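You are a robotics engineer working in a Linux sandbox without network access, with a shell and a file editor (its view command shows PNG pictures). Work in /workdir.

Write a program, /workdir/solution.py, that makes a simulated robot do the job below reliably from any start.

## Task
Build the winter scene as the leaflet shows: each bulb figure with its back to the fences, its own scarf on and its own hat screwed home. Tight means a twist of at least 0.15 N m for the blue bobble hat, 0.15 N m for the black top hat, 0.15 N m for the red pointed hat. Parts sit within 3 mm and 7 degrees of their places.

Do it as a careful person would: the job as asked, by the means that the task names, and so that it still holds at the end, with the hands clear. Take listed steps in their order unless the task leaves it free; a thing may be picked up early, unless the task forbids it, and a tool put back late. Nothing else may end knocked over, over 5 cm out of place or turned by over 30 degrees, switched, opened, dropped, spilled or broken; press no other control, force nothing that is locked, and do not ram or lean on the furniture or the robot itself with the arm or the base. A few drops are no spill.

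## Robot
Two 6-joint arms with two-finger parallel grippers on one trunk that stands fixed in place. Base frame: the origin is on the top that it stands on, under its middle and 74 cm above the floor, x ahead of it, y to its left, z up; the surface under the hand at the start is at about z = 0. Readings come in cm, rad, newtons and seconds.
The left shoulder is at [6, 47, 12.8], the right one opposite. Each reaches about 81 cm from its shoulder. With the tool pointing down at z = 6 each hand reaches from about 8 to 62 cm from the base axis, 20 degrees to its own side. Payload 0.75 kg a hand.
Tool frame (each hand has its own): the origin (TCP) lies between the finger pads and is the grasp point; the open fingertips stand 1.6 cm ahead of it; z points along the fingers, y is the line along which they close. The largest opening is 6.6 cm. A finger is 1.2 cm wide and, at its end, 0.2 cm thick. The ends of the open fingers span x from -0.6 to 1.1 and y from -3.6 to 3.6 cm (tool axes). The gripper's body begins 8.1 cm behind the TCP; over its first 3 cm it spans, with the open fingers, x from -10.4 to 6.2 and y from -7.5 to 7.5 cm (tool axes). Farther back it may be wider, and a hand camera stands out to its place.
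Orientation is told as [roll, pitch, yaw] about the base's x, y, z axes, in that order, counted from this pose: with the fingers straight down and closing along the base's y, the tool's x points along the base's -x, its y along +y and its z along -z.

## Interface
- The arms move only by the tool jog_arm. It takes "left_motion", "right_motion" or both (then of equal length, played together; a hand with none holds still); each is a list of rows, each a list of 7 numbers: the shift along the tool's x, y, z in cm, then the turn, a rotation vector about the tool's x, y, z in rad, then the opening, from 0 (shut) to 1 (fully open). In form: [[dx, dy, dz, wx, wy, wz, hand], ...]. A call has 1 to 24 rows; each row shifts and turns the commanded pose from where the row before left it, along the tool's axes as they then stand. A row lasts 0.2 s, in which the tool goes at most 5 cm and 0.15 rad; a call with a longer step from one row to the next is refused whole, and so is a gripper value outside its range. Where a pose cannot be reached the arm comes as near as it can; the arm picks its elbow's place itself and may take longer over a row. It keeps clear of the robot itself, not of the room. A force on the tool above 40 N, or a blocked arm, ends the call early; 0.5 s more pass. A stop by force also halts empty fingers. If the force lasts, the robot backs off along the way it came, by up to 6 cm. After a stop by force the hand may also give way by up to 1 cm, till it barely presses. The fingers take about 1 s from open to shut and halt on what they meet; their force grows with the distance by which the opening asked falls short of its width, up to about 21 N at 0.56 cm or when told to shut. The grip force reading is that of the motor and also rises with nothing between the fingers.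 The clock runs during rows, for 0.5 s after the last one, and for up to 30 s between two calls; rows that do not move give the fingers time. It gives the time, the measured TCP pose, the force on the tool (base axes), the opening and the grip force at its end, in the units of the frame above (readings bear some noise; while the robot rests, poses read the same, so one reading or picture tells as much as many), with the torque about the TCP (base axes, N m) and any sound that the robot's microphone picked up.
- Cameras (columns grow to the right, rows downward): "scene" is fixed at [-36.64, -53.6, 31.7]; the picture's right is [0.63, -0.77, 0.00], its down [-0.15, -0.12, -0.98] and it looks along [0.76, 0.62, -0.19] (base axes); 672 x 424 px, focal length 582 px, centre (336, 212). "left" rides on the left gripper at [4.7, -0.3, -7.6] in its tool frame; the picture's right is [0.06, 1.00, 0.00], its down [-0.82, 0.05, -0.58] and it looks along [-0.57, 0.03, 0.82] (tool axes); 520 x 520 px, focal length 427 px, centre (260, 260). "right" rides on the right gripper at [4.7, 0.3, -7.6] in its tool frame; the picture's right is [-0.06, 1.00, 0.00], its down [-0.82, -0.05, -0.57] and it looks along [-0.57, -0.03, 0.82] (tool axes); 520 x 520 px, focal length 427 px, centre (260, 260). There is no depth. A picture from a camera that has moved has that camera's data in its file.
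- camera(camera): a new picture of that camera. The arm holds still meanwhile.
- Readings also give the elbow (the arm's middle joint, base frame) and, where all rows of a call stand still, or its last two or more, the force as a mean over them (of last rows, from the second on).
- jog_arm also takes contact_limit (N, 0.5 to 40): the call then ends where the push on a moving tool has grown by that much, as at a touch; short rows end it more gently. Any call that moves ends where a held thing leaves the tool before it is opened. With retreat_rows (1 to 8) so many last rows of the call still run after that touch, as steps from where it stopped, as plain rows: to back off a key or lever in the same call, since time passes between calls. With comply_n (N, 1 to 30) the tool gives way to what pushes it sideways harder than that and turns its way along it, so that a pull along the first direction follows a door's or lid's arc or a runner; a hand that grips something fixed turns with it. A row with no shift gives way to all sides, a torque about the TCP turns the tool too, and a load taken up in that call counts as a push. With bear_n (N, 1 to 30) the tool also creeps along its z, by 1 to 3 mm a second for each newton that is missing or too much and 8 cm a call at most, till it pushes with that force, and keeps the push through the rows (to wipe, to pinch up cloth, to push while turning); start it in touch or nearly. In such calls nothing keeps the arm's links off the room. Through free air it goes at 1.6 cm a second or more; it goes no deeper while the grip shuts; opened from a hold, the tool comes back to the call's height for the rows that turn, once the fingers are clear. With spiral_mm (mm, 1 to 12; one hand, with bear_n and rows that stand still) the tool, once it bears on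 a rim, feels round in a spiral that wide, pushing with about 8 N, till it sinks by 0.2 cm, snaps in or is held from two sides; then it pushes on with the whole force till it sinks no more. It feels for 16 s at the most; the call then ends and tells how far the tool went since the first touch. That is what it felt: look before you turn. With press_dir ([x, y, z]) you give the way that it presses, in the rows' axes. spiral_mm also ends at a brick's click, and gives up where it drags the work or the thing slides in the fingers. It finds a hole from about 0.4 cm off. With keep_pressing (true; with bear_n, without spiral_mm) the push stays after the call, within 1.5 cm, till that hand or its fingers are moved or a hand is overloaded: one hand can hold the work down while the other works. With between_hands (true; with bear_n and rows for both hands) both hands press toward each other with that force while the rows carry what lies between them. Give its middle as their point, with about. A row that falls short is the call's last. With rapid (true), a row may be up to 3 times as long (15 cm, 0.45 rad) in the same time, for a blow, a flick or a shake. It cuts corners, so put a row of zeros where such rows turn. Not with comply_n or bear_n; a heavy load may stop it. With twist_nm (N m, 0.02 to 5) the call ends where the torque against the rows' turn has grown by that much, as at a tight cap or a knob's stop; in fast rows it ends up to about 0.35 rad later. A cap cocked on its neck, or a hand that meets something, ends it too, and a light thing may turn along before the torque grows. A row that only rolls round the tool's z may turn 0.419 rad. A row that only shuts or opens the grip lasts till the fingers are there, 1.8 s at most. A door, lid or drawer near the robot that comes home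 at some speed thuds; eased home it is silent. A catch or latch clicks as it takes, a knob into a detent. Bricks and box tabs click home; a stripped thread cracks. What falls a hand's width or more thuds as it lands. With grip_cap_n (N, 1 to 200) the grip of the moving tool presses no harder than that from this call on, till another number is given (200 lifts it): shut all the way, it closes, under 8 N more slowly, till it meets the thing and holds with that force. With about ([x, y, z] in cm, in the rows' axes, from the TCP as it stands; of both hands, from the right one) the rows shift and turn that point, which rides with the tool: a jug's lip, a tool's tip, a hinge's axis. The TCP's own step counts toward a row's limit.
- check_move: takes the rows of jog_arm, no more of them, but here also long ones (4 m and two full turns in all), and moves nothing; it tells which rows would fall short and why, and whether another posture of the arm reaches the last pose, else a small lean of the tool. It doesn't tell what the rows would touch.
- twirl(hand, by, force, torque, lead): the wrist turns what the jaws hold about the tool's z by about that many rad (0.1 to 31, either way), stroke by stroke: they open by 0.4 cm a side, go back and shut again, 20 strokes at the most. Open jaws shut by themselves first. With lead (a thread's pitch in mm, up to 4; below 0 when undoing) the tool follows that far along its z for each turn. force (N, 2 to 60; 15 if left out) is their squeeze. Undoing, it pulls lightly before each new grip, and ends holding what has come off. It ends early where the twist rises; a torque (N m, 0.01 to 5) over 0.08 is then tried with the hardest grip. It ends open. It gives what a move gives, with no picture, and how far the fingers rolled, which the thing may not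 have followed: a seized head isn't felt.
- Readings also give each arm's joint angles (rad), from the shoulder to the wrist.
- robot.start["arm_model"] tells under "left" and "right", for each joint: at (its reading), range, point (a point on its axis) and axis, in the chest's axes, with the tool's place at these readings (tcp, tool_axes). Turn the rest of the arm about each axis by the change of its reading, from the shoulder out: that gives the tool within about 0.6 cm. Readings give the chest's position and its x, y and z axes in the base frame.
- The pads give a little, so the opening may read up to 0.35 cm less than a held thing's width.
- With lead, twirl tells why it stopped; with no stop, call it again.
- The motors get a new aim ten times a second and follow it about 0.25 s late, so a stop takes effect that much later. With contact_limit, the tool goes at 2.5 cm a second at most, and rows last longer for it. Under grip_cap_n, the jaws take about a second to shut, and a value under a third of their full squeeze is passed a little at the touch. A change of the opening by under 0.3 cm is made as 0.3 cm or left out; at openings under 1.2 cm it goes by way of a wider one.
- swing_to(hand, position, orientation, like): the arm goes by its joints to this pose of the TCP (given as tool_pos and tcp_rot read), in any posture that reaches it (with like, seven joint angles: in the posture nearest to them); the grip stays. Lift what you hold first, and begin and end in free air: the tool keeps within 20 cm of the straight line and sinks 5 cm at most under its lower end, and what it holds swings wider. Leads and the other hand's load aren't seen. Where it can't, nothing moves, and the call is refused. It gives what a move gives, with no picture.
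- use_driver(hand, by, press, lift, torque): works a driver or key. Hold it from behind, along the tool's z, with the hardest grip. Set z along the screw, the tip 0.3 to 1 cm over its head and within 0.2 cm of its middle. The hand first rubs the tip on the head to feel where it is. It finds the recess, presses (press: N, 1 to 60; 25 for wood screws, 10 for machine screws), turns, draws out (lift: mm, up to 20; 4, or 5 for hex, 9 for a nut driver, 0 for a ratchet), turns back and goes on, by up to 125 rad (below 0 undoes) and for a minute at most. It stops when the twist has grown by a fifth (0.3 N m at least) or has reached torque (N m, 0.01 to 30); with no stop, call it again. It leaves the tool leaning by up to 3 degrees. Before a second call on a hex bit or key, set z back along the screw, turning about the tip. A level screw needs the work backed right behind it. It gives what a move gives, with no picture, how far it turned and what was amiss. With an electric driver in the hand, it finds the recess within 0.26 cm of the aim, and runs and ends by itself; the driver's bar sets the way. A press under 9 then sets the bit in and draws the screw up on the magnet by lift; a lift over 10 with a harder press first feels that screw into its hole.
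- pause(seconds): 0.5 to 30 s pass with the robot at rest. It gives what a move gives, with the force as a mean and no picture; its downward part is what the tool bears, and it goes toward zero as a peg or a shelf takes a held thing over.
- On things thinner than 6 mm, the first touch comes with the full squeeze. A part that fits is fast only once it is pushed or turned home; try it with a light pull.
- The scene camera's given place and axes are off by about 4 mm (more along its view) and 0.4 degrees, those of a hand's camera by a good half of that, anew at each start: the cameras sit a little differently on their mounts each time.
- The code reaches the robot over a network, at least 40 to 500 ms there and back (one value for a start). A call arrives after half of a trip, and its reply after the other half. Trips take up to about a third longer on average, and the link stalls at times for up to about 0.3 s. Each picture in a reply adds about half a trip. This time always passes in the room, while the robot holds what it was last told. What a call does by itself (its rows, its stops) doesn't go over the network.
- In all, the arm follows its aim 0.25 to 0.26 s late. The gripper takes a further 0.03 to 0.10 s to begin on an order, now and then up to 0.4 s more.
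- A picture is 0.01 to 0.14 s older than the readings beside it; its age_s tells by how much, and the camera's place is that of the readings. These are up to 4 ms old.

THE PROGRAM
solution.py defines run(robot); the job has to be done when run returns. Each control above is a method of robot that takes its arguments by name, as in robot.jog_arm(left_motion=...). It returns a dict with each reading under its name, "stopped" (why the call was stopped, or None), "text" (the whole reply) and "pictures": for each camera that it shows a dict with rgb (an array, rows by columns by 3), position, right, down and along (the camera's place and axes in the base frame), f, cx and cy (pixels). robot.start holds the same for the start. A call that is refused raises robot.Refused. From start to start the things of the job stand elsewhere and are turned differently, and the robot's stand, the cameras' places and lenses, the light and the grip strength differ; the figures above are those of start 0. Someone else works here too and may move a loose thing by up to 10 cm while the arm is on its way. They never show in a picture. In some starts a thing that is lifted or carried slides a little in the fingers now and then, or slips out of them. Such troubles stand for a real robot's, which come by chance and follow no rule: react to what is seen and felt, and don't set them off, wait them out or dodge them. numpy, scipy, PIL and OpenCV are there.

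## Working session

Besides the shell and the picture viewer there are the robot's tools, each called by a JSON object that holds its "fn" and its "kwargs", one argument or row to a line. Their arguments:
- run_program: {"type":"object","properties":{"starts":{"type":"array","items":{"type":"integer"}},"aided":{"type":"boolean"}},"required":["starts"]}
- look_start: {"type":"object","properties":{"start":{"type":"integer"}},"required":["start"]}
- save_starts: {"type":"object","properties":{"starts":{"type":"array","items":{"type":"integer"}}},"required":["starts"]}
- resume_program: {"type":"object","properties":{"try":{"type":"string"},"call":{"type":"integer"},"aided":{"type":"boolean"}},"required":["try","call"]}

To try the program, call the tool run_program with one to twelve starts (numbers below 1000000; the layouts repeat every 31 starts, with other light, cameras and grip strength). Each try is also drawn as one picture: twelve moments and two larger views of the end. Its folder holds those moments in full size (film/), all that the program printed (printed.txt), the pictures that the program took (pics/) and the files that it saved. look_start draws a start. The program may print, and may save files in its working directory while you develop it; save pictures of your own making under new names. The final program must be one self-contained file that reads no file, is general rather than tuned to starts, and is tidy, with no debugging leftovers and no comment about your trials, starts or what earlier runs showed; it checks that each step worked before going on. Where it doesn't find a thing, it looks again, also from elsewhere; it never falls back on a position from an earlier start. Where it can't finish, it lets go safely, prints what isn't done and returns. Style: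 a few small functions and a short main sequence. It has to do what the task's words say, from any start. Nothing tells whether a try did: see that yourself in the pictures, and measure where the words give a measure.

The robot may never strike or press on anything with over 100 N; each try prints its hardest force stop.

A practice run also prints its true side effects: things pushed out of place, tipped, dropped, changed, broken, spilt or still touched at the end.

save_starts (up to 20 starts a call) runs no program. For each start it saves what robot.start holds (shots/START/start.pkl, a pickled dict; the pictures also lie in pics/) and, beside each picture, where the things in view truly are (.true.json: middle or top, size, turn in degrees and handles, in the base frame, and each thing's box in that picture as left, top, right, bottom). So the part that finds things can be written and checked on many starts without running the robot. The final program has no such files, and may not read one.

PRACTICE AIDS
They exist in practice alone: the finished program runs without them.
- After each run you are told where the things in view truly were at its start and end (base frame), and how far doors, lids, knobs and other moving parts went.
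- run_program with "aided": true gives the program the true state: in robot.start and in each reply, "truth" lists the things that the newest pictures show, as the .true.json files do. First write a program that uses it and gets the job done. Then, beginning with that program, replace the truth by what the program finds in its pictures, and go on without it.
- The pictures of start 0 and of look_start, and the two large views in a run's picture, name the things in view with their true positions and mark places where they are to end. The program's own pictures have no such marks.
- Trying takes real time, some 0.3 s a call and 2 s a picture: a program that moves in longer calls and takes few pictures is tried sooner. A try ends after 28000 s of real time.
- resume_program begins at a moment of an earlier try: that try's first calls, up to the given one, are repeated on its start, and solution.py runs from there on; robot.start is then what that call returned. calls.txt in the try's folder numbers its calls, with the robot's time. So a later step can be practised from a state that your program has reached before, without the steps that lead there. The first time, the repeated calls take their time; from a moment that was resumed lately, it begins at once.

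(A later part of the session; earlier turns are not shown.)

```bash
cd /workdir && cat src/l_hands.py src/k_see.py
```

```text
# ---------------------------------------------------------------- taking and placing

def draw_off(arm, thing, grip):
    """Opens the fingers and draws them off the thing."""
    arm.set_opening(thing.jaws_for(grip))
    glide(arm, arm.chain.tool(postures_for(arm, thing, arm.tool @ grip, grip)[2]), 0.8)


def let_go(arm):
    """Leaves the held thing where it is."""
    arm.relax()
    thing, arm.load = arm.load, None
    thing.pose, thing.face_seen = arm.tool @ arm.grip, False
    draw_off(arm, thing, arm.grip)


def approach(scene, arm, thing, start, grip, rise=0.0):
    """Brings the open fingers before a thing whose pose counts as start; returns that pose as the hand then sees it."""
    turn = inv(thing.pose) @ start
    *later, off = postures_for(arm, thing, start, grip, rise)
    arm.set_opening(thing.jaws_for(grip))
    go_to(scene, arm, off, later)
    if thing is not scene.plaque:
        last_look(scene, arm, thing)
    return thing.pose @ turn


def take_hold(arm, thing, start, grip, legs=(0.4, 0.7, 1)):
    """Brings the fingers round the thing and shuts them; returns the grip that they then have."""
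    T = start @ inv(grip)
    if ease_to(arm, T, legs):
        miss = step_between(arm.tool, T)
        arm.set_opening(0)
        if abs(arm.width - thing.width_in(grip)) < 0.45:
            return nudged(np.eye(4), miss * [0, 1, 0, 1, 0, 1]) @ grip
    draw_off(arm, thing, grip)
    raise Trouble(f"the fingers have missed the {thing.name}")


def grasp(scene, arm, thing, start, grip, rise=0.0):
    return take_hold(arm, thing, approach(scene, arm, thing, start, grip, rise), grip)


def pick_up(scene, thing, move):
    arm, lift = move.arm, lift_for(thing)
    arm.grip, arm.load = grasp(scene, arm, thing, move.start, move.grip, lift), thing
    glide(arm, shift(z=lift) @ arm.tool, 0.6)


def hand_over(scene, give, take):
    """Passes the held thing from one hand to the other."""
    giver, taker, thing = give.arm, take.arm, give.arm.load
    go_to(scene, giver, giver.chain.solve(give.end @ inv(give.grip)))
    sight_load(scene, giver)
    ease_to(giver, give.end @ inv(giver.grip), (1, 1))
    thing.pose = giver.tool @ giver.grip
    grip = grasp(scene, taker, thing, thing.pose @ inv(give.end) @ take.start, take.grip)
    let_go(giver)
    taker.grip, taker.load = grip, thing
    taker.check_load()


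def height_over(arm, place):
    return (arm.tool @ arm.grip)[2, 3] - place[2, 3]


def line_up(arm, goal, within):
    """Lowers the held thing through the air, over and over, until it comes to rest this near the goal.

    Sticky joints land a little differently each time; after a steady descent they go on straight.
    """
    outward = unit((goal[:3, 3] - arm.chain.shoulder) * [1, 1, 0])
    sideways, stick = np.cross(UP, outward), FRICTION_LAG[0] * length(goal[:3, 3] - arm.chain.shoulder)
    for attempt in range(14):
        here = arm.tool @ arm.grip
        miss, turn = goal[:3, 3] - here[:3, 3], rot_vector(goal[:3, :3] @ here[:3, :3].T)
        askew = length(turn * [1, 1, 1.6]) > 0.9 * DEG + within / 10
        if attempt and length(miss * [1, 1, 0.35]) < within * (1 + attempt / 12) and not askew:
            return
        if askew:
            turned = pose(rot(turn) @ arm.aim[:3, :3], arm.aim[:3, 3] + np.cross(turn, arm.tool[:3, 3] - here[:3, 3]) + UP)
            arm.jog(arm.steps_through([arm.motors.solve(turned)], 1))
        swing = not attempt or askew or abs(miss @ sideways) > 0.6 * within
        miss = miss * (1 if attempt < 2 else 0.7) - (0 if swing else (miss @ sideways) * sideways) - askew * UP
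        rows = zip((1.2, 1.5, 1.5, 1.5, 1.25, 1, 0.75, 0.5, 0.25, 0), (0, -2, -2, -0.5, 1, 1, 0, 0, 0, 0))
        if not arm.slide([miss + up * UP + swing * side * stick * sideways for up, side in rows]):
            raise Trouble(f"the {arm.side} arm does not bring the {arm.load.name} over its place")


def sink(arm, depth, slack):
    """Lowers the tool in small steps; returns whether it went down this far without being held up."""
    top = arm.tool[2, 3]
    for asked in itertools.count(0.2, 0.2):
        arm.slide([-0.1 * UP, -0.2 * UP])
        gone = top - arm.tool[2, 3]
        if gone > depth or asked - gone > slack:
            return gone > depth


def press_home(arm, place):
    """Lowers the held thing till it bears lightly on something; returns whether it has got to the place."""
    sink(arm, height_over(arm, place) + 0.4, 0.5)
    return height_over(arm, place) < (0.75 if arm.load.thread else 0.3)


def enter(arm, place, attempt):
    """Takes the held thing from over its place into the mouth of it; returns whether it has gone in."""
    thing = arm.load
    if not (thing.snug or thing.thread):
        return ease_to(arm, place @ shift(z=thing.depth + 0.3) @ inv(arm.grip), (1,)) and \
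            ease_to(arm, place @ shift(z=1.5) @ inv(arm.grip))
    aside = 0.04 * max(attempt - 1, 0) ** 0.5 * rot_z(2.4 * attempt)[:, 0]
    line_up(arm, place @ shift(*aside[:2], thing.depth + 0.3), 0.045 if thing.snug else 0.08)
    return sink(arm, height_over(arm, place) - thing.depth + 0.3, 0.45)


def put_in(scene, arm, spot):
    """Puts the held thing into its place, given in its base's frame; where it is held up, it is raised and measured again."""
    thing, rise = arm.load, rise_for(arm.load)
    follow_plaque(scene)
    at, over, off = postures_for(arm, thing, thing.base.pose @ spot, arm.grip, rise)
    go_to(scene, arm, over, (at, off))
    for attempt in range(10):
        ease_to(arm, thing.base.pose @ spot @ shift(z=thing.depth + 0.6 * (rise - thing.depth)) @ inv(arm.grip), (1,))
        sight_load(scene, arm, thing.base)
        place = thing.base.pose @ spot
        if enter(arm, place, attempt) and press_home(arm, place):
            let_go(arm)
            thing.pose, thing.caught = place, thing.thread > 0
            return
        way = rise - height_over(arm, place) + 0.5
        arm.slide([UP * height for height in np.linspace(0, way, 5)[1:]])
    raise Trouble(f"the {thing.name} does not go into its place")


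def set_upright(scene, thing):
    """Rights a part that leans in its place, without lifting it out."""
    move = plan_moves(scene, thing)[0]
    arm = move.arm
    arm.grip, arm.load = grasp(scene, arm, thing, move.start, move.grip), thing
    ease_to(arm, thing.nearest_place(move.start) @ inv(arm.grip), (1, 1))
    let_go(arm)


def set_down(scene, arm, rest):
    """Sets the held thing down on the table."""
    at, over, off = postures_for(arm, arm.load, rest, arm.grip, 2.6)
    go_to(scene, arm, over, (at, off))
    with suppress(Unseen):
        sight_load(scene, arm)
    rest = rest @ pose(rot_z(heading(inv(rest) @ arm.tool @ arm.grip)))
    if not ease_to(arm, shift(z=0.4) @ rest @ inv(arm.grip), (0.5, 1)):
        raise Trouble(f"the {arm.load.name} does not get down to the table")
    press_home(arm, rest)
    let_go(arm)


def put_away(scene, arm):
    """Sets down what the arm holds wherever there is room for it, or else where it is."""
    thing = arm.load
    thing.pose = arm.tool @ arm.grip
    ways = (Holds(arm, thing, ends, [arm.grip], 2.6, scene.around(thing), 0.2)
            for lying in (not thing.stands, thing.stands) for ends in rests(scene, thing, lying))
    for holds in itertools.islice((holds for holds in ways if holds.best()[0] < np.inf), 3):
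        with suppress(Trouble):
            set_down(scene, arm, holds.pose_for(0))
        if not arm.load:
            return
    sink(arm, 30, 0.8)
    let_go(arm)


def shift_plaque(scene):
    """Where the arms reach the plaque badly, slides it a little, pinched at the front of its middle pocket."""
    plaque, first = scene.plaque, scene.plaque.pose
    grips = [plaque.pinches[0].grip(turn, pitch) for turn, pitch in grid((0, 180), (0, -20, 20)) * DEG]
    for _ in range(3):
        goal = better_plaque_pose(scene, first)
        if goal is None:
            return
        holds = [[Holds(arm, plaque, [T], grips, 0, scene.around(plaque)) for T in (plaque.pose, goal)] for arm in scene.arms]
        cost, arm, grip = min(((here.best(g)[0] + there.best(g)[0], here.arm, grip) for here, there in holds
                               for g, grip in enumerate(grips)), key=lambda option: option[0])
        if cost == np.inf:
            return
        with suppress(Trouble):
            grip = grasp(scene, arm, plaque, plaque.pose, grip)
            for _ in range(2):
                glide(arm, goal @ inv(grip), 0.4, still=1)
                arm.learn()
            arm.forget_aim()
            arm.jog([np.zeros(6)])
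            plaque.pose = flattened(arm.tool @ grip)
            draw_off(arm, plaque, grip)
        follow_plaque(scene)


# ---------------------------------------------------------------- screwing

SCREWING, STROKE = Pinch((0, 0, 1.75), 3.35), 1.92
SEATED, TIGHT = 0.09, 0.21  # N m; the fingers would slip round a hat, and lever it aside, at about 0.33


def screwing_hold(scene, hat):
    """The arm and the grip with which the hat is best turned from straight above, through a whole stroke."""
    options, place = [], shift(*hat.places()[0][:3, 3])
    for arm in scene.arms:
        outward = np.arctan2(*(hat.middle - arm.chain.shoulder)[1::-1])
        grips = [SCREWING.grip(outward + share * STROKE) for share in (0.5, 0.25, 0, -0.25, -0.5)]
        holds = Holds(arm, hat, [place], grips, hat.sunk - hat.thread, scene.around(hat), 0)
        options.append((max(holds.best(g)[0] for g in range(len(grips))), arm, grips[0]))
    cost, arm, grip = min(options, key=lambda option: option[0])
    if cost == np.inf:
        raise Trouble(f"no hand reaches the {hat.name} from above")
    return arm, grip


def stroke(arm, hat, grip, angle, twist):
    """Takes the hat anew, turns it by the angle and lets go; returns whether the twist has ended the stroke early."""
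    start = pose(rot_z(-STROKE * (angle < 0)), hat.pose[:3, 3])
    back = step_between(arm.tool, start @ inv(grip))
    arm.jog([back * [0, 0, 0.125, 0, 0, 0]] * 8)
    take_hold(arm, hat, start, grip, (1, 1) if length(back[3:]) < 1 else (0.4, 0.7, 1))
    before, sunk = arm.tool, hat.sunk
    arm.jog([np.array([0, 0, 1, 0, 0, PITCH]) * angle / 24] * 24, twist_nm=twist)
    held_fast = "torque" in (arm.link.reply["stopped"] or "")
    hat.turned += step_between(before, arm.tool)[2]
    hat.pose = shift(z=sunk - hat.sunk) @ hat.pose
    if held_fast or twist > SEATED:  # a fingertip that has dug in would take the hat along, but it slips out sideways
        arm.set_opening(arm.width + 0.6)
        arm.jog([np.array([0, 0, -0.05 * np.sign(angle), 0, 0, 0])] * 7)
    arm.set_opening(hat.jaws_for(grip))
    return held_fast


def screw_home(scene, hat):
    """Screws the hat on, quickly down to its seat and then slowly till it is tight. One that jams early is undone."""
    arm, grip = screwing_hold(scene, hat)
    approach(scene, arm, hat, shift(*hat.pose[:3, 3]), grip)
    whole, fast = hat.thread / PITCH, False
    while not fast and hat.turned < 2 * whole:
        fast = stroke(arm, hat, grip, STROKE, SEATED) and stroke(arm, hat, grip, 0.45, TIGHT)
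    hat.placed, hat.tight = False, fast and hat.turned > 0.8 * whole
    for _ in range(0 if hat.tight else 1 + int(min(hat.turned, whole) / STROKE)):
        stroke(arm, hat, grip, -STROKE, 2 * TIGHT)
    draw_off(arm, hat, grip)
    if not hat.tight:
        hat.turned = 0.0
        raise Trouble(f"the {hat.name} has not taken its thread")


# ---------------------------------------------------------------- looking about

PLAQUE_GUESSES = ((32, 5, 0), (28, -10, 0), (28, 20, 0))
TABLE_POINTS = ((26, -12), (26, -32), (46, -32), (46, -12), (44, 6), (24, 6), (26, 26), (26, 46), (48, 46), (48, 26))


def calibrate_arms(scene):
    """Finds the plaque and, from its looks from many sides, the errors of both arms. Returns the views."""
    plaque, sightings, views, odd = scene.plaque, [], [], False
    for k in range(48):
        wanting = [arm for arm in scene.arms if sum(view.arm is arm for view, *_ in sightings) < 8]
        if not wanting:
            break
        arm, own = wanting[0], [view for view in views if view.arm is wanting[0]]
        if not views or views[-1].arm is not arm:
            park(scene, scene.other(arm))
        target, distances = (PLAQUE_GUESSES[k % 3], (38,)) if plaque.pose is None else (plaque.pose[:3, 3], (32, 38))
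        view = look(scene, arm, target, distances, (65, 50, 75)[k % 3] * DEG, own, [plaque])
        views += [view] if view else []
        fit = view and sight_plaque(view, plaque.pose)
        if fit:
            sightings.append((view, inv(view.pose) @ fit.pose, fit.information))
            plaque.pose, misses = calibrate(scene.arms, sightings, fit.pose)
            if misses.max() > 15:  # once, the sighting is bad; twice running, the plaque has been moved
                sightings = sightings[-1:] if odd else sightings[:-1]
                plaque.pose, _ = calibrate(scene.arms, sightings, plaque.pose)
            odd = misses.max() > 15 and not odd
    else:
        raise Trouble("the plaque is not found")
    for view in views:
        view.place()
    for arm in scene.arms:
        arm.table_colour = table_colour([view for view, *_ in sightings if view.arm is arm], plaque.pose)
    return views


def look_at(scene, points, distances, slope, earlier=(), without=(), floor=13.0):
    """A list with a picture of the points by an empty hand: the nearer one, till it has had its turns."""
    def cost(arm):
        return length(arm.chain.shoulder - np.atleast_2d(points)[0]) + 25 * max(sum(view.arm is arm for view in earlier) - 2, 0)

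    for arm in sorted(scene.arms, key=cost):
        mate = scene.other(arm)
        for make_way in () if arm.load else (False,) if mate.load else (False, True):
            if make_way:
                park(scene, mate)
            view = look(scene, arm, points, distances, slope * DEG, earlier, without, floor)
            if view:
                return [view]
    return []


def look_over(scene, spots):
    """Two pictures of each of these spots on the table."""
    views = []
    for x, y in spots:
        first = look_at(scene, (x, y, 3), (34, 40), 70, (), scene.things)
        views += first + look_at(scene, (x, y, 3), (34, 40), 50, first, scene.things)
    return views


def find_in(scene, thing, views, near):
    """Finds the thing in the views, first near a point and then anywhere; returns whether it is found."""
    fit = find(thing, views, scene.pieces(), near, 18)
    if fit.merit < SURE + 0.05:
        fit = max(fit, find(thing, views, scene.pieces()), key=lambda fit: fit.merit)
    return thing.adopt(fit)


def survey(scene):
    """Looks over the whole table and finds what is on it, the most striking things first."""
    views = calibrate_arms(scene) + look_over(scene, TABLE_POINTS)
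    views += [view for y in (-8, 18) for view in look_at(scene, (58, y, 8), (46,), 35)]
    (penguin, snowman, elf), scarves, (bobble_hat, top_hat, pointed_hat), fences, trees = scene.steps
    scene.ground, scene.furniture = Ground(views), []
    found = [thing.middle for thing in scarves if thing.adopt(find(thing, views, scene.pieces()))]
    scene.furniture = scene.ground.furniture(views, np.median(found or [(30, -20, 0)], 0))
    for thing in (bobble_hat, pointed_hat, *trees, elf, snowman, penguin, top_hat, *fences):
        _, board_pose = scene.furniture[0 if thing.snug else 1]
        find_in(scene, thing, views, board_pose[:3, 3])


def follow_plaque(scene):
    """Looks whether the plaque has been moved, and notes where it then lies."""
    plaque, views = scene.plaque, []
    for _ in range(5):
        new = look_at(scene, carry(plaque.pose, PLAQUE.rim[::12] + 0.2 * UP), (38, 45), 65, views, [plaque])
        fit = new and sight_plaque(new[0], plaque.pose, scene.pieces([plaque]))
        if fit:
            flat = fit_outline(PLAQUE, flattened(fit.pose), new, doubt(0.05, 1, 0.0005, 0.01), scene.pieces([plaque])).pose
            if length(carry(flat, PLAQUE.rim) - carry(plaque.pose, PLAQUE.rim)).max() > 0.5:
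                scene.move_base(plaque, flat)
            return
        views += new
    raise Trouble("the plaque is not seen")


def inspect(scene, thing):
    """Looks closely at a thing, at a figure till its face shows; returns whether it is about where it was thought to be."""
    views, others, there = [], scene.pieces([thing]), False
    for count in range(1, 7):
        points = carry(thing.pose, thing.shape.points[::len(thing.shape.points) // 10])
        views += look_at(scene, points, (24, 30, 37), 45, views, [thing, thing.base, *scene.riders(thing)])
        if count > 1 and views:
            fit = find_near(thing, views, others)
            if fit.merit < SURE + 0.2 and thing.middle[2] < 7:
                fit = max(fit, find(thing, views, others, thing.middle, 3.5), key=lambda fit: fit.merit)
            there = thing.adopt(fit)
            faceless = thing.shape.marks and lean(thing.pose) < 45 * DEG and not thing.face_seen
            if (fit.merit > SURE or count > 3) and not (there and faceless):
                break
    return there


def locate(scene, thing):
    """Makes sure where a thing is; one that is gone is sought near where it was, then all over the table."""
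    if thing.pose is not None and inspect(scene, thing):
        return
    thing.lose()
    for near in (None,) if thing.last_seen is None else (thing.last_seen, None):
        views = look_over(scene, TABLE_POINTS if near is None else near[:2] + grid((-5, 5), (-5, 5)))
        if thing.adopt(find(thing, views, scene.pieces(), near, 16)) and inspect(scene, thing):
            return
        thing.lose()
    raise Trouble(f"the {thing.name} is not found")


def last_look(scene, arm, thing):
    """Corrects the thing's pose by what the hand sees that is about to take it. One picture tells nothing of distance."""
    view, others = scene.picture(arm), scene.pieces([thing])
    across = axes_along(thing.middle - view.eye)[:, :2]
    guesses = [shift(*across @ step) @ thing.pose for step in grid(*[(0, -0.45, 0.45)] * 2)]
    fits = [fit_outline(thing.shape, T, [view], doubt(0.01, 0.1), others, (12, 8, 5, 3)) for T in guesses]
    masked = masks_for(thing, thing.pose, [view], others)
    for fit in fits:
        fit.likeness = likeness(thing.shape, fit.pose[None], masked)[0]
    moves = [(carry(fit.pose, thing.shape.middle) - thing.middle) @ across for fit in fits]
    fit, move = max(zip(fits, moves), key=lambda pair: pair[0].support + pair[0].likeness - 0.3 * pair[1] @ pair[1])
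    if fit.likeness < 0.05 and fit.support < 0.4:
        raise Trouble(f"the {thing.name} is no longer where it was")
    thing.pose = shift(*across @ move) @ thing.pose
    return fit


def lined_up(scene, base, views, others, focus):
    """Finds where the plaque or a figure now stands, and returns the views corrected so that each has it just there."""
    upright = doubt(0.02, 0.3, 0.0005, 0.01) if base is scene.plaque else doubt(0.01, 0.15, 0.004, 0.02)
    fit = fit_outline(base.shape, base.pose, views, upright, others, (9, 7, 5, 3, 3))
    if not fit.good(30, 0.3):
        raise Trouble(f"the {base.name} is no longer where it was")
    scene.move_base(base, fit.pose)
    fits = [fit_outline(base.shape, base.pose, [view], doubt(0.25 * DEG, 0.1), others, (5, 3, 2, 2), focus=focus) for view in views]
    return [view.moved(base.pose @ inv(fit.pose)) for view, fit in zip(views, fits)]


def fit_load(arm, views, others, turn, move):
    """The fit of what the arm holds, which may have slid by about this much; it is truest at the tips."""
    shape, guess = arm.load.shape, arm.tool @ arm.grip
    masked = [(view, view.unexplained(view.robot[1:3])) for view in views]
    fit = max((fit_outline(shape, guess, views, doubt(2 * turn, 2 * move), others, (9, 7, 5, 4, 3, 2), start)
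               for start in poses_near(shape, guess, masked, turn, move)), key=lambda fit: fit.count)
    fit.pose = fit_outline(shape, fit.pose, views, doubt(0.15, 0.3, 0.004), others, (4, 3, 2, 2),
                           focus=carry(fit.pose, arm.load.tips)).pose
    return fit


def sight_load(scene, arm, base=None):
    """Measures how the held thing lies in the fingers, as seen against the base that it is to go into or onto."""
    thing, T, views = arm.load, arm.tool @ arm.grip, []
    points = np.r_[carry(T, thing.shape.points[::len(thing.shape.points) // 12]), [T[:3, 3] - UP] * 6]
    for turn, move in ((0.1, 0.4), (0.3, 1.0)):
        for _ in range(2):
            views += look_at(scene, points, (19, 24, 30, 38), 28, views, [thing, base], 7.5)
        arm.check_load()
        seen = views + [scene.picture(arm)]
        if base:
            seen = lined_up(scene, base, seen, scene.pieces([scene.plaque, base]) + [(thing.shape, T)], carry(T, thing.tips) - UP)
        seen = [view.moved(arm.tool @ inv(view.tools[arm])) for view in seen]
        fit = fit_load(arm, seen, scene.pieces([scene.plaque]), turn, move)
        if fit.good(50, 0.38):
            arm.grip = inv(arm.tool) @ fit.pose
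            return
    raise Unseen(f"the {thing.name} is not seen well in the fingers")


def review(scene):
    """Looks over what has been placed; what is in doubt no longer counts as placed."""
    follow_plaque(scene)
    views = []
    for x in (-8, 8, -8, 8):
        views += look_at(scene, carry(scene.plaque.pose, (x, 0, 7)), (32, 38), 45, views, scene.things)
    for thing in scene.things:
        if thing.placed:
            thing.settle()
    for thing in scene.things:
        if thing.placed and not scene.covered(thing):
            fit = find_near(thing, views, scene.pieces([thing]))
            thing.placed = fit.merit > SURE and thing.in_place(fit.pose)
```

```bash
cd /workdir && sed -n 1270,1400p runs/062_start74/out.txt | cut -c1-220
```

```text
(no output)
```

```bash
cd /workdir && ls runs/062_start74 && wc -l runs/062_start74/out.txt && cat ctx.sh && grep -n "==" runs/062_start74/out.txt | cut -c1-200
```

```text
cal.pkl
calls.txt
film
film.png
log.pkl
out.txt
pics
printed.txt
solution.py
start.pkl
states.pkl
303 runs/062_start74/out.txt
#!/bin/bash
# ctx.sh run pattern before [after] [nth]
grep -v "MOVED craft\|MOVED wooden" runs/$1/out.txt | awk -v p="$2" -v b=$3 -v a=${4:-0} -v n=${5:-1} '{L[NR]=$0} $0~p&&++c==n{m=NR} END{for(i=m-b;i<=m+a;i++)if(i in L)print substr(L[i],1,165)}' | sed 's/  */ /g'
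19:  199  == penguin 1 cpu86 real376 mem417 call88
29:  306  == penguin 2 cpu94 real440 mem417 call133
31:  319  == snowman 1 cpu95 real447 mem417 call139
44:  441  == snowman 2 cpu102 real526 mem417 call205
47:  456  == elf 1 cpu104 real535 mem417 call213
56:  543  == elf 2 cpu110 real591 mem417 call258
58:  552  == yellow scarf 1 cpu111 real596 mem417 call263
67:  628  == yellow scarf 2 cpu116 real639 mem417 call309
70:  642  == red scarf 1 cpu118 real649 mem417 call316
78:  723  == red scarf 2 cpu122 real694 mem417 call363
80:  736  == purple scarf 1 cpu123 real700 mem417 call368
88:  806  == purple scarf 2 cpu127 real741 mem417 call410
90:  814  == bobble hat 1 cpu128 real746 mem417 call414
103:  914  == bobble hat 2 cpu135 real814 mem417 call473
110: 1052  == bobble hat 3 cpu137 real897 mem417 call538
112: 1060  == top hat 1 cpu138 real902 mem417 call543
122: 1127  == top hat 2 cpu142 real946 mem417 call584
129: 1289  == top hat 3 cpu144 real1034 mem417 call664
131: 1299  == pointed hat 1 cpu145 real1039 mem417 call670
140: 1374  == pointed hat 2 cpu149 real1086 mem417 call715
152: 1563  == pointed hat 3 cpu165 real1185 mem417 call800
159: 1730  == pointed hat 4 cpu179 real1275 mem417 call878
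164: 1874  == pointed hat 5 cpu190 real1351 mem417 call944
194: 2015  == purple scarf 3 cpu205 real1447 mem417 call1019
204: 2202  == elf 3 cpu219 real1544 mem417 call1107
221: 2334  == elf 4 cpu243 real1646 mem417 call1164
234: 2402  == elf 5 cpu254 real1685 mem417 call1190
245: 2467  == elf 6 cpu266 real1722 mem417 call1215
256: 2529  == elf 7 cpu276 real1756 mem417 call1240
267: 2594  == elf 8 cpu287 real1793 mem417 call1265
278: 2658  == elf 9 cpu297 real1828 mem417 call1290
```

```bash
cd /workdir && sed -n 75,200p runs/062_start74/out.txt | cut -c1-220
```

```text
  704   base s0.78 n270 d[-0.1   0.05 -0.05] t0.4 y0.0
  704   load [83, 84, 85] s0.46 n119 d[ 0.17 -0.   -0.21] t4.6 y-0.0 Tmm[-1.1 -2.4 -0.4] tilt 5/3
  720   home d[-0.19 -0.07 -0.04] t0.8 y0.0 [-2.5  1.5  9.9] 5.4
  723  == red scarf 2 cpu122 real694 mem417 call363
  736   near  [86, 87] m0.80(l0.27 s0.68 n116) Terr[-0.01 -0.01  0.06] tilt 6/5 | d[0.09 0.07 0.11] t5.7 y3.1
  736  == purple scarf 1 cpu123 real700 mem417 call368
  747   near  [88, 89] m1.02(l0.47 s0.61 n135) Terr[0.17 0.06 0.04] tilt 0/0 
  747   plan right p20 @[0.  0.  1.1] in
  758   last 90 m0.66(l0.41 s0.62 n60) [-0.01 -0.05  0.  ] Terr[0.16 0.01 0.04] tilt 0/0
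  763   grasp right 5.46 [-0.06  0.    0.05]
  787   base s0.61 n165 d[ 0.   -0.07 -0.06] t0.2 y0.0
  787   load [92, 93, 94] s0.50 n113 d[ 0.16 -0.09  0.14] t3.9 y-0.0 Tmm[1.  1.2 0.9] tilt 4/0
  803   home d[-0.39 -0.16  0.14] t0.7 y0.2 [2.  3.  7.5] 5.46
  806  == purple scarf 2 cpu127 real741 mem417 call410
  814   near  [95, 96] m0.99(l0.22 s0.87 n133) Terr[-0.05 -0.04 -0.06] tilt 4/5 | d[ 0.18 -0.07  0.1 ] t3.9 y1.6
  814  == bobble hat 1 cpu128 real746 mem417 call414
  827   near  [97, 98] m1.09(l0.46 s0.64 n156) Terr[0.15 0.21 0.16] tilt 16/16 
  827   plan right p50 @[0.  0.  1.6] in
  836   last 99 m0.58(l0.28 s0.61 n74) [-0.03 -0.06 -0.01] Terr[0.12 0.15 0.15] tilt 16/16
  842   grasp right 3.36 [-0.    0.    0.02]
  868   base s0.43 n56 d[ 0.02  0.14 -0.  ] t0.1 y0.0
  868   load [101, 102, 103] s0.45 n123 d[0.03 0.06 0.02] t1.3 y0.0 Tmm[-1.3 -0.3  1.6] tilt 1/1
  877   lineup 9s d[-0.04  0.02  0.14] t0.3 y-0.1
  881   BLOCKED d[-0.06  0.03  1.5 ] t0.9 y0.0
  890   base s0.70 n85 d[ 0.06 -0.03 -0.  ] t0.1 y0.0
  890   load [104, 105, 106] s0.58 n149 d[0.04 0.   0.03] t1.3 y0.0 Tmm[-0.5  0.6  1.5] tilt 2/2
  901   lineup 11s d[-0.03 -0.05 -0.04] t0.3 y-0.1
  911   home d[-0.14  0.07  0.09] t1.0 y-0.2 [4.7 7.2 7. ] 3.36
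  914  == bobble hat 2 cpu135 real814 mem417 call473
  920   near  [107, 108] m0.89(l0.44 s0.53 n127) Terr[-0.16  0.02  0.05] tilt 0/0 | d[-0.03 -0.06  0.1 ] t0.3 y-2.2
  934   last 109 m0.62(l0.27 s0.66 n80) [ 0.11 -0.    0.04] Terr[-0.01 -0.03 -0.01] tilt 0/0
  984   ease True [-0.12 -0.15 -0.47]
  997   ease True [-0.36 -0.04 -0.31]
 1037   turned 1.31 of 1.92 -> 12.8 left True [' w3.33 tq0.12', '! w3.33 tq-0.09']
 1050   turned 0.07 of 0.45 -> 12.9 left True ['! w3.33 tq-0.09', '! w3.33 tq0.05']
 1052  == bobble hat 3 cpu137 real897 mem417 call538
 1060   near  [110, 111] m0.93(l0.47 s0.53 n130) Terr[-0.04  0.03  0.05] tilt 0/0 | d[ 0.06 -0.02  0.12] t0.3 y0.0
 1060  == top hat 1 cpu138 real902 mem417 call543
 1070   near  [112, 113] m0.76(l0.39 s0.55 n102) Terr[0.17 0.11 0.16] tilt 0/0 
 1070   find top hat [112, 113] m0.73(l0.37 s0.53 n100) Terr[0.18 0.11 0.16] tilt 0/0
 1070   plan right p30 @[-0.   0.   1.6] in
 1077   last 114 m-0.01(l-0.15 s0.45 n46) [ 0.05 -0.06 -0.01] Terr[0.22 0.05 0.15] tilt 0/0
 1082   grasp right 3.33 [-0.11  0.    0.02]
 1104   base s0.76 n80 d[ 0.05 -0.02  0.03] t0.1 y-0.0
 1104   load [116, 117, 118] s0.52 n87 d[-0.19  0.1  -0.09] t4.0 y0.1 Tmm[-0.7 -0.4  0.2] tilt 4/1
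 1114   lineup 10s d[ 0.    0.01 -0.03] t0.4 y-0.4
 1124   home d[-0.08  0.03  0.07] t0.3 y-0.3 [ 5.5 13.8  4.7] 3.33
 1127  == top hat 2 cpu142 real946 mem417 call584
 1134   near  [119, 120] m1.22(l0.47 s0.77 n146) Terr[-0.04 -0.02  0.04] tilt 0/0 | d[ 0.   -0.05  0.06] t0.3 y-1.0
 1147   last 121 m0.44(l0.26 s0.53 n50) [ 0.06 -0.05  0.02] Terr[ 0.06 -0.09  0.  ] tilt 0/0
 1244   turned 0.91 of 1.92 -> 12.4 left True [' w3.33 tq0.11', '! w3.33 tq-0.07']
 1263   turned 0.43 of 0.45 -> 12.8 left False ['! w3.33 tq-0.07', ' w3.33 tq0.33']
 1273   turned 0.02 of 1.92 -> 12.8 left True [' w3.33 tq0.33', '! w3.44 tq-0.13']
 1286   turned 0.14 of 0.45 -> 13.0 left True ['! w3.44 tq-0.13', '! w3.44 tq0.08']
 1289  == top hat 3 cpu144 real1034 mem417 call664
 1299   near  [122, 123] m1.12(l0.41 s0.74 n142) Terr[-0.04 -0.03 -0.01] tilt 0/0 | d[ 0.01 -0.06  0.04] t0.3 y-0.0
 1299  == pointed hat 1 cpu145 real1039 mem417 call670
 1309   near  [124, 125] m1.16(l0.36 s0.80 n202) Terr[0.14 0.19 0.05] tilt 109/109 
 1309   plan right p60 @[0.  0.  1.6] in
 1322   last 126 m0.47(l0.29 s0.48 n57) [0.01 0.01 0.01] Terr[0.15 0.2  0.06] tilt 109/109
 1327   grasp right 3.42 [-0.02  0.   -0.15]
 1350   base s0.73 n97 d[0.06 0.   0.02] t0.2 y0.0
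 1350   load [128, 129, 130] s0.48 n119 d[0.17 0.03 0.04] t1.2 y0.0 Tmm[ 1.5 -1.1  0.4] tilt 2/1
 1359   lineup 9s d[-0.05 -0.04  0.02] t0.4 y0.3
 1371   home d[-0.2   0.09 -0.06] t1.2 y0.3 [-0.1  0.4  7. ] 3.33
 1374  == pointed hat 2 cpu149 real1086 mem417 call715
 1376   !!MOVED elf bulb [25.1, 8.4, 6.5] -165.0 0 -> [29.4, -0.8, 4.3] -162.0 110
 1376   !!MOVED purple scarf ring [25.2, 8.3, 7.4] 102.0 5 -> [30.5, -4.8, 2.8] 8.0 95
 1381   near  [131, 132] m-0.14(l-0.19 s0.17 n42) Terr[-6.85 16.04 12.67] tilt 5/110 | d[-0.31 -0.37  0.56] t5.6 y-0.0
 1385   near  [131, 132, 133] m-0.18(l-0.23 s0.15 n51) Terr[-6.39 15.21 11.95] tilt 10/110 | d[ 0.01 -0.21 -0.13] t9.8 y0.4
 1393   near  [131, 132, 133, 134] m-0.15(l-0.23 s0.16 n70) Terr[-7.04 16.6  12.33] tilt 0/110 | d[-1.11 -0.41  0.2 ] t0.3 y-4.7
 1432   find pointed hat [135, 136, 137, 138, 139, 140, 141, 142] m-0.14(l-0.14 s0.00 n0) Terr[ 7.42 13.3  -0.62] tilt 109/110
 1524   find pointed hat 20 m0.49(l0.08 s0.41 n196) Terr[24.57  4.05  0.88] tilt 90/110
Trying again: the pointed hat is not found.
 1536  review
 1563   near bobble hat [164, 165, 166, 167] m1.07(l0.49 s0.58 n185) Terr[-0.1   0.    0.03] tilt 0/0 | d[ 0.09 -0.04  0.1 ] t0.0 y5.9
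 1563   near top hat [164, 165, 166, 167] m1.18(l0.49 s0.69 n211) Terr[-0.02 -0.01 -0.  ] tilt 0/0 | d[ 0.01 -0.03  0.02] t0.0 y-3.4
 1563  == pointed hat 3 cpu165 real1185 mem417 call800
 1600   find pointed hat [168, 169, 170, 171, 172, 173, 174, 175] m0.09(l-0.25 s0.34 n153) Terr[ 0.19 -0.52  0.92] tilt 111/110
 1697   find pointed hat 20 m0.38(l0.19 s0.32 n89) Terr[12.23 63.68 -0.95] tilt 106/110
Trying again: the pointed hat is not found.
 1710  review
 1730   near bobble hat [197, 198, 199, 200] m1.14(l0.52 s0.62 n266) Terr[-0.09 -0.    0.01] tilt 0/0 | d[ 0.09 -0.    0.08] t0.0 y7.1
 1730   near top hat [197, 198, 199, 200] m1.16(l0.43 s0.73 n208) Terr[ 0.01 -0.02 -0.01] tilt 3/0 | d[ 0.02 -0.08  0.02] t2.6 y0.1
 1730  == pointed hat 4 cpu179 real1275 mem417 call878
 1769   find pointed hat [201, 202, 203, 204, 205, 206, 207, 208] m0.02(l-0.22 s0.28 n127) Terr[ 0.07  1.53 -0.69] tilt 105/110
 1862   find pointed hat 20 m0.77(l0.13 s0.64 n380) Terr[ 0.07 -0.02  0.03] tilt 111/110
 1874   near  [229, 230] m0.95(l0.36 s0.59 n160) Terr[ 0.08 -0.05 -0.  ] tilt 111/110 
 1874   retrieve
 1874  == pointed hat 5 cpu190 real1351 mem417 call944
 1883   near  [231, 232] m0.99(l0.37 s0.62 n169) Terr[ 0.09 -0.01 -0.  ] tilt 111/110 
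 1883   plan right p70 @[-0.   0.   1.6] in
 1892   last 233 m0.51(l0.29 s0.60 n55) [0.02 0.02 0.02] Terr[0.11 0.01 0.01] tilt 111/110
 1898   grasp right 3.42 [ 0.06  0.   -0.18]
 1903   !!MOVED elf bulb [29.4, -0.8, 4.3] -162.0 110 -> [29.7, -0.6, 6.5] -161.0 109
 1903   !!MOVED purple scarf ring [30.5, -4.8, 2.8] 8.0 95 -> [30.5, -4.1, 4.4] -18.0 101
 1916   !!MOVED snowman bulb [33.8, 10.8, 6.5] -165.0 0 -> [33.6, 11.6, 6.6] -165.0 9
 1916   !!MOVED red scarf ring [33.7, 10.8, 7.4] 92.0 3 -> [33.5, 12.1, 7.6] 74.0 22
 1916   !!MOVED elf bulb [29.7, -0.6, 6.5] -161.0 109 -> [25.1, 8.2, 8.2] 18.0 2
 1916   !!MOVED purple scarf ring [30.5, -4.1, 4.4] -18.0 101 -> [24.8, 8.2, 9.3] -48.0 13
 1916   !!MOVED black top hat [33.8, 10.8, 11.8] 41.0 0 -> [33.3, 12.4, 11.8] 41.0 9
Trying again: the elf is no longer where it was.
 1932   !!MOVED elf bulb [25.1, 8.1, 8.0] 18.0 2 -> [25.6, 8.3, 8.9] 18.0 1
 1932   !!MOVED purple scarf ring [24.8, 8.1, 9.1] -47.0 13 -> [25.3, 8.3, 9.9] -48.0 13
Trying again: the elf is no longer where it was.
 1945   !!MOVED elf bulb [25.7, 8.4, 8.9] 18.0 1 -> [25.4, 8.3, 8.7] 18.0 2
Trying again: the elf is no longer where it was.
 1949  put_away
 1949  set_down
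 1961  !!MOVED elf bulb [25.4, 8.3, 8.8] 18.0 2 -> [12.1, -3.5, 6.6] -116.0 110
 1961  !!MOVED purple scarf ring [25.1, 8.3, 9.9] -48.0 13 -> [15.3, -5.2, 4.5] -15.0 99
 1966  load [246, 247, 248] s0.47 n86 d[ 0.11 -0.09  0.  ] t1.8 y-0.0 Tmm[105.6  60.    1. ] tilt 110/110
 1973  home d[ 0.24 -0.25 -0.15] t0.7 y0.3 [ 0.2 -4.5 11.1] 3.42
 1987  review
 1991   !!MOVED elf bulb [12.0, -3.6, 6.5] -116.0 110 -> [12.7, -2.8, 2.7] -121.0 98
 1991   !!MOVED purple scarf ring [15.2, -5.2, 4.4] -14.0 99 -> [16.4, -5.6, 2.2] -53.0 134
 2015   near purple scarf [250, 251, 252, 253] m-0.14(l-0.15 s0.16 n12) Terr[ 8.74 13.69  4.97] tilt 19/134 | d[ 0.13 -0.29 -0.2 ] t18.8 y2.4
 2015   near bobble hat [250, 251, 252, 253] m1.10(l0.49 s0.62 n197) Terr[-0.14 -0.02  0.02] tilt 0/0 | d[ 0.12 -0.07  0.08] t0.0 y6.3
 2015   near top hat [250, 251, 252, 253] m0.99(l0.40 s0.65 n137) Terr[ 0.01 -0.    0.08] tilt 8/9 | d[-1.22 -0.8   0.12] t7.6 y5.0
 2015  == purple scarf 3 cpu205 real1447 mem417 call1019
 2027   near  [254, 255] m-0.19(l-0.19 s0.02 n3) Terr[ 8.8  14.    4.83] tilt 0/134 | d[-0.13  0.01 -0.37] t0.0 y-0.0
 2035   near  [254, 255, 256] m-0.21(l-0.21 s0.07 n18) Terr[ 8.44 14.09  6.  ] tilt 12/134 | d[-0.25 -0.23  0.81] t11.9 y-4.5
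 2038   near  [254, 255, 256, 257] m-0.19(l-0.23 s0.15 n41) Terr[ 8.62 14.35  5.02] tilt 0/134 | d[-0.52 -0.06 -0.18] t0.0 y-0.0
 2074   find purple scarf [258, 259, 260, 261, 262, 263, 264, 265] m0.32(l0.09 s0.42 n85) Terr[ 0.4  -0.28 -1.46] tilt 26/134
 2170   find purple scarf 20 m0.14(l-0.15 s0.38 n112) Terr[20.71 60.54 -1.11] tilt 0/134
Trying again: the purple scarf is not found.
```

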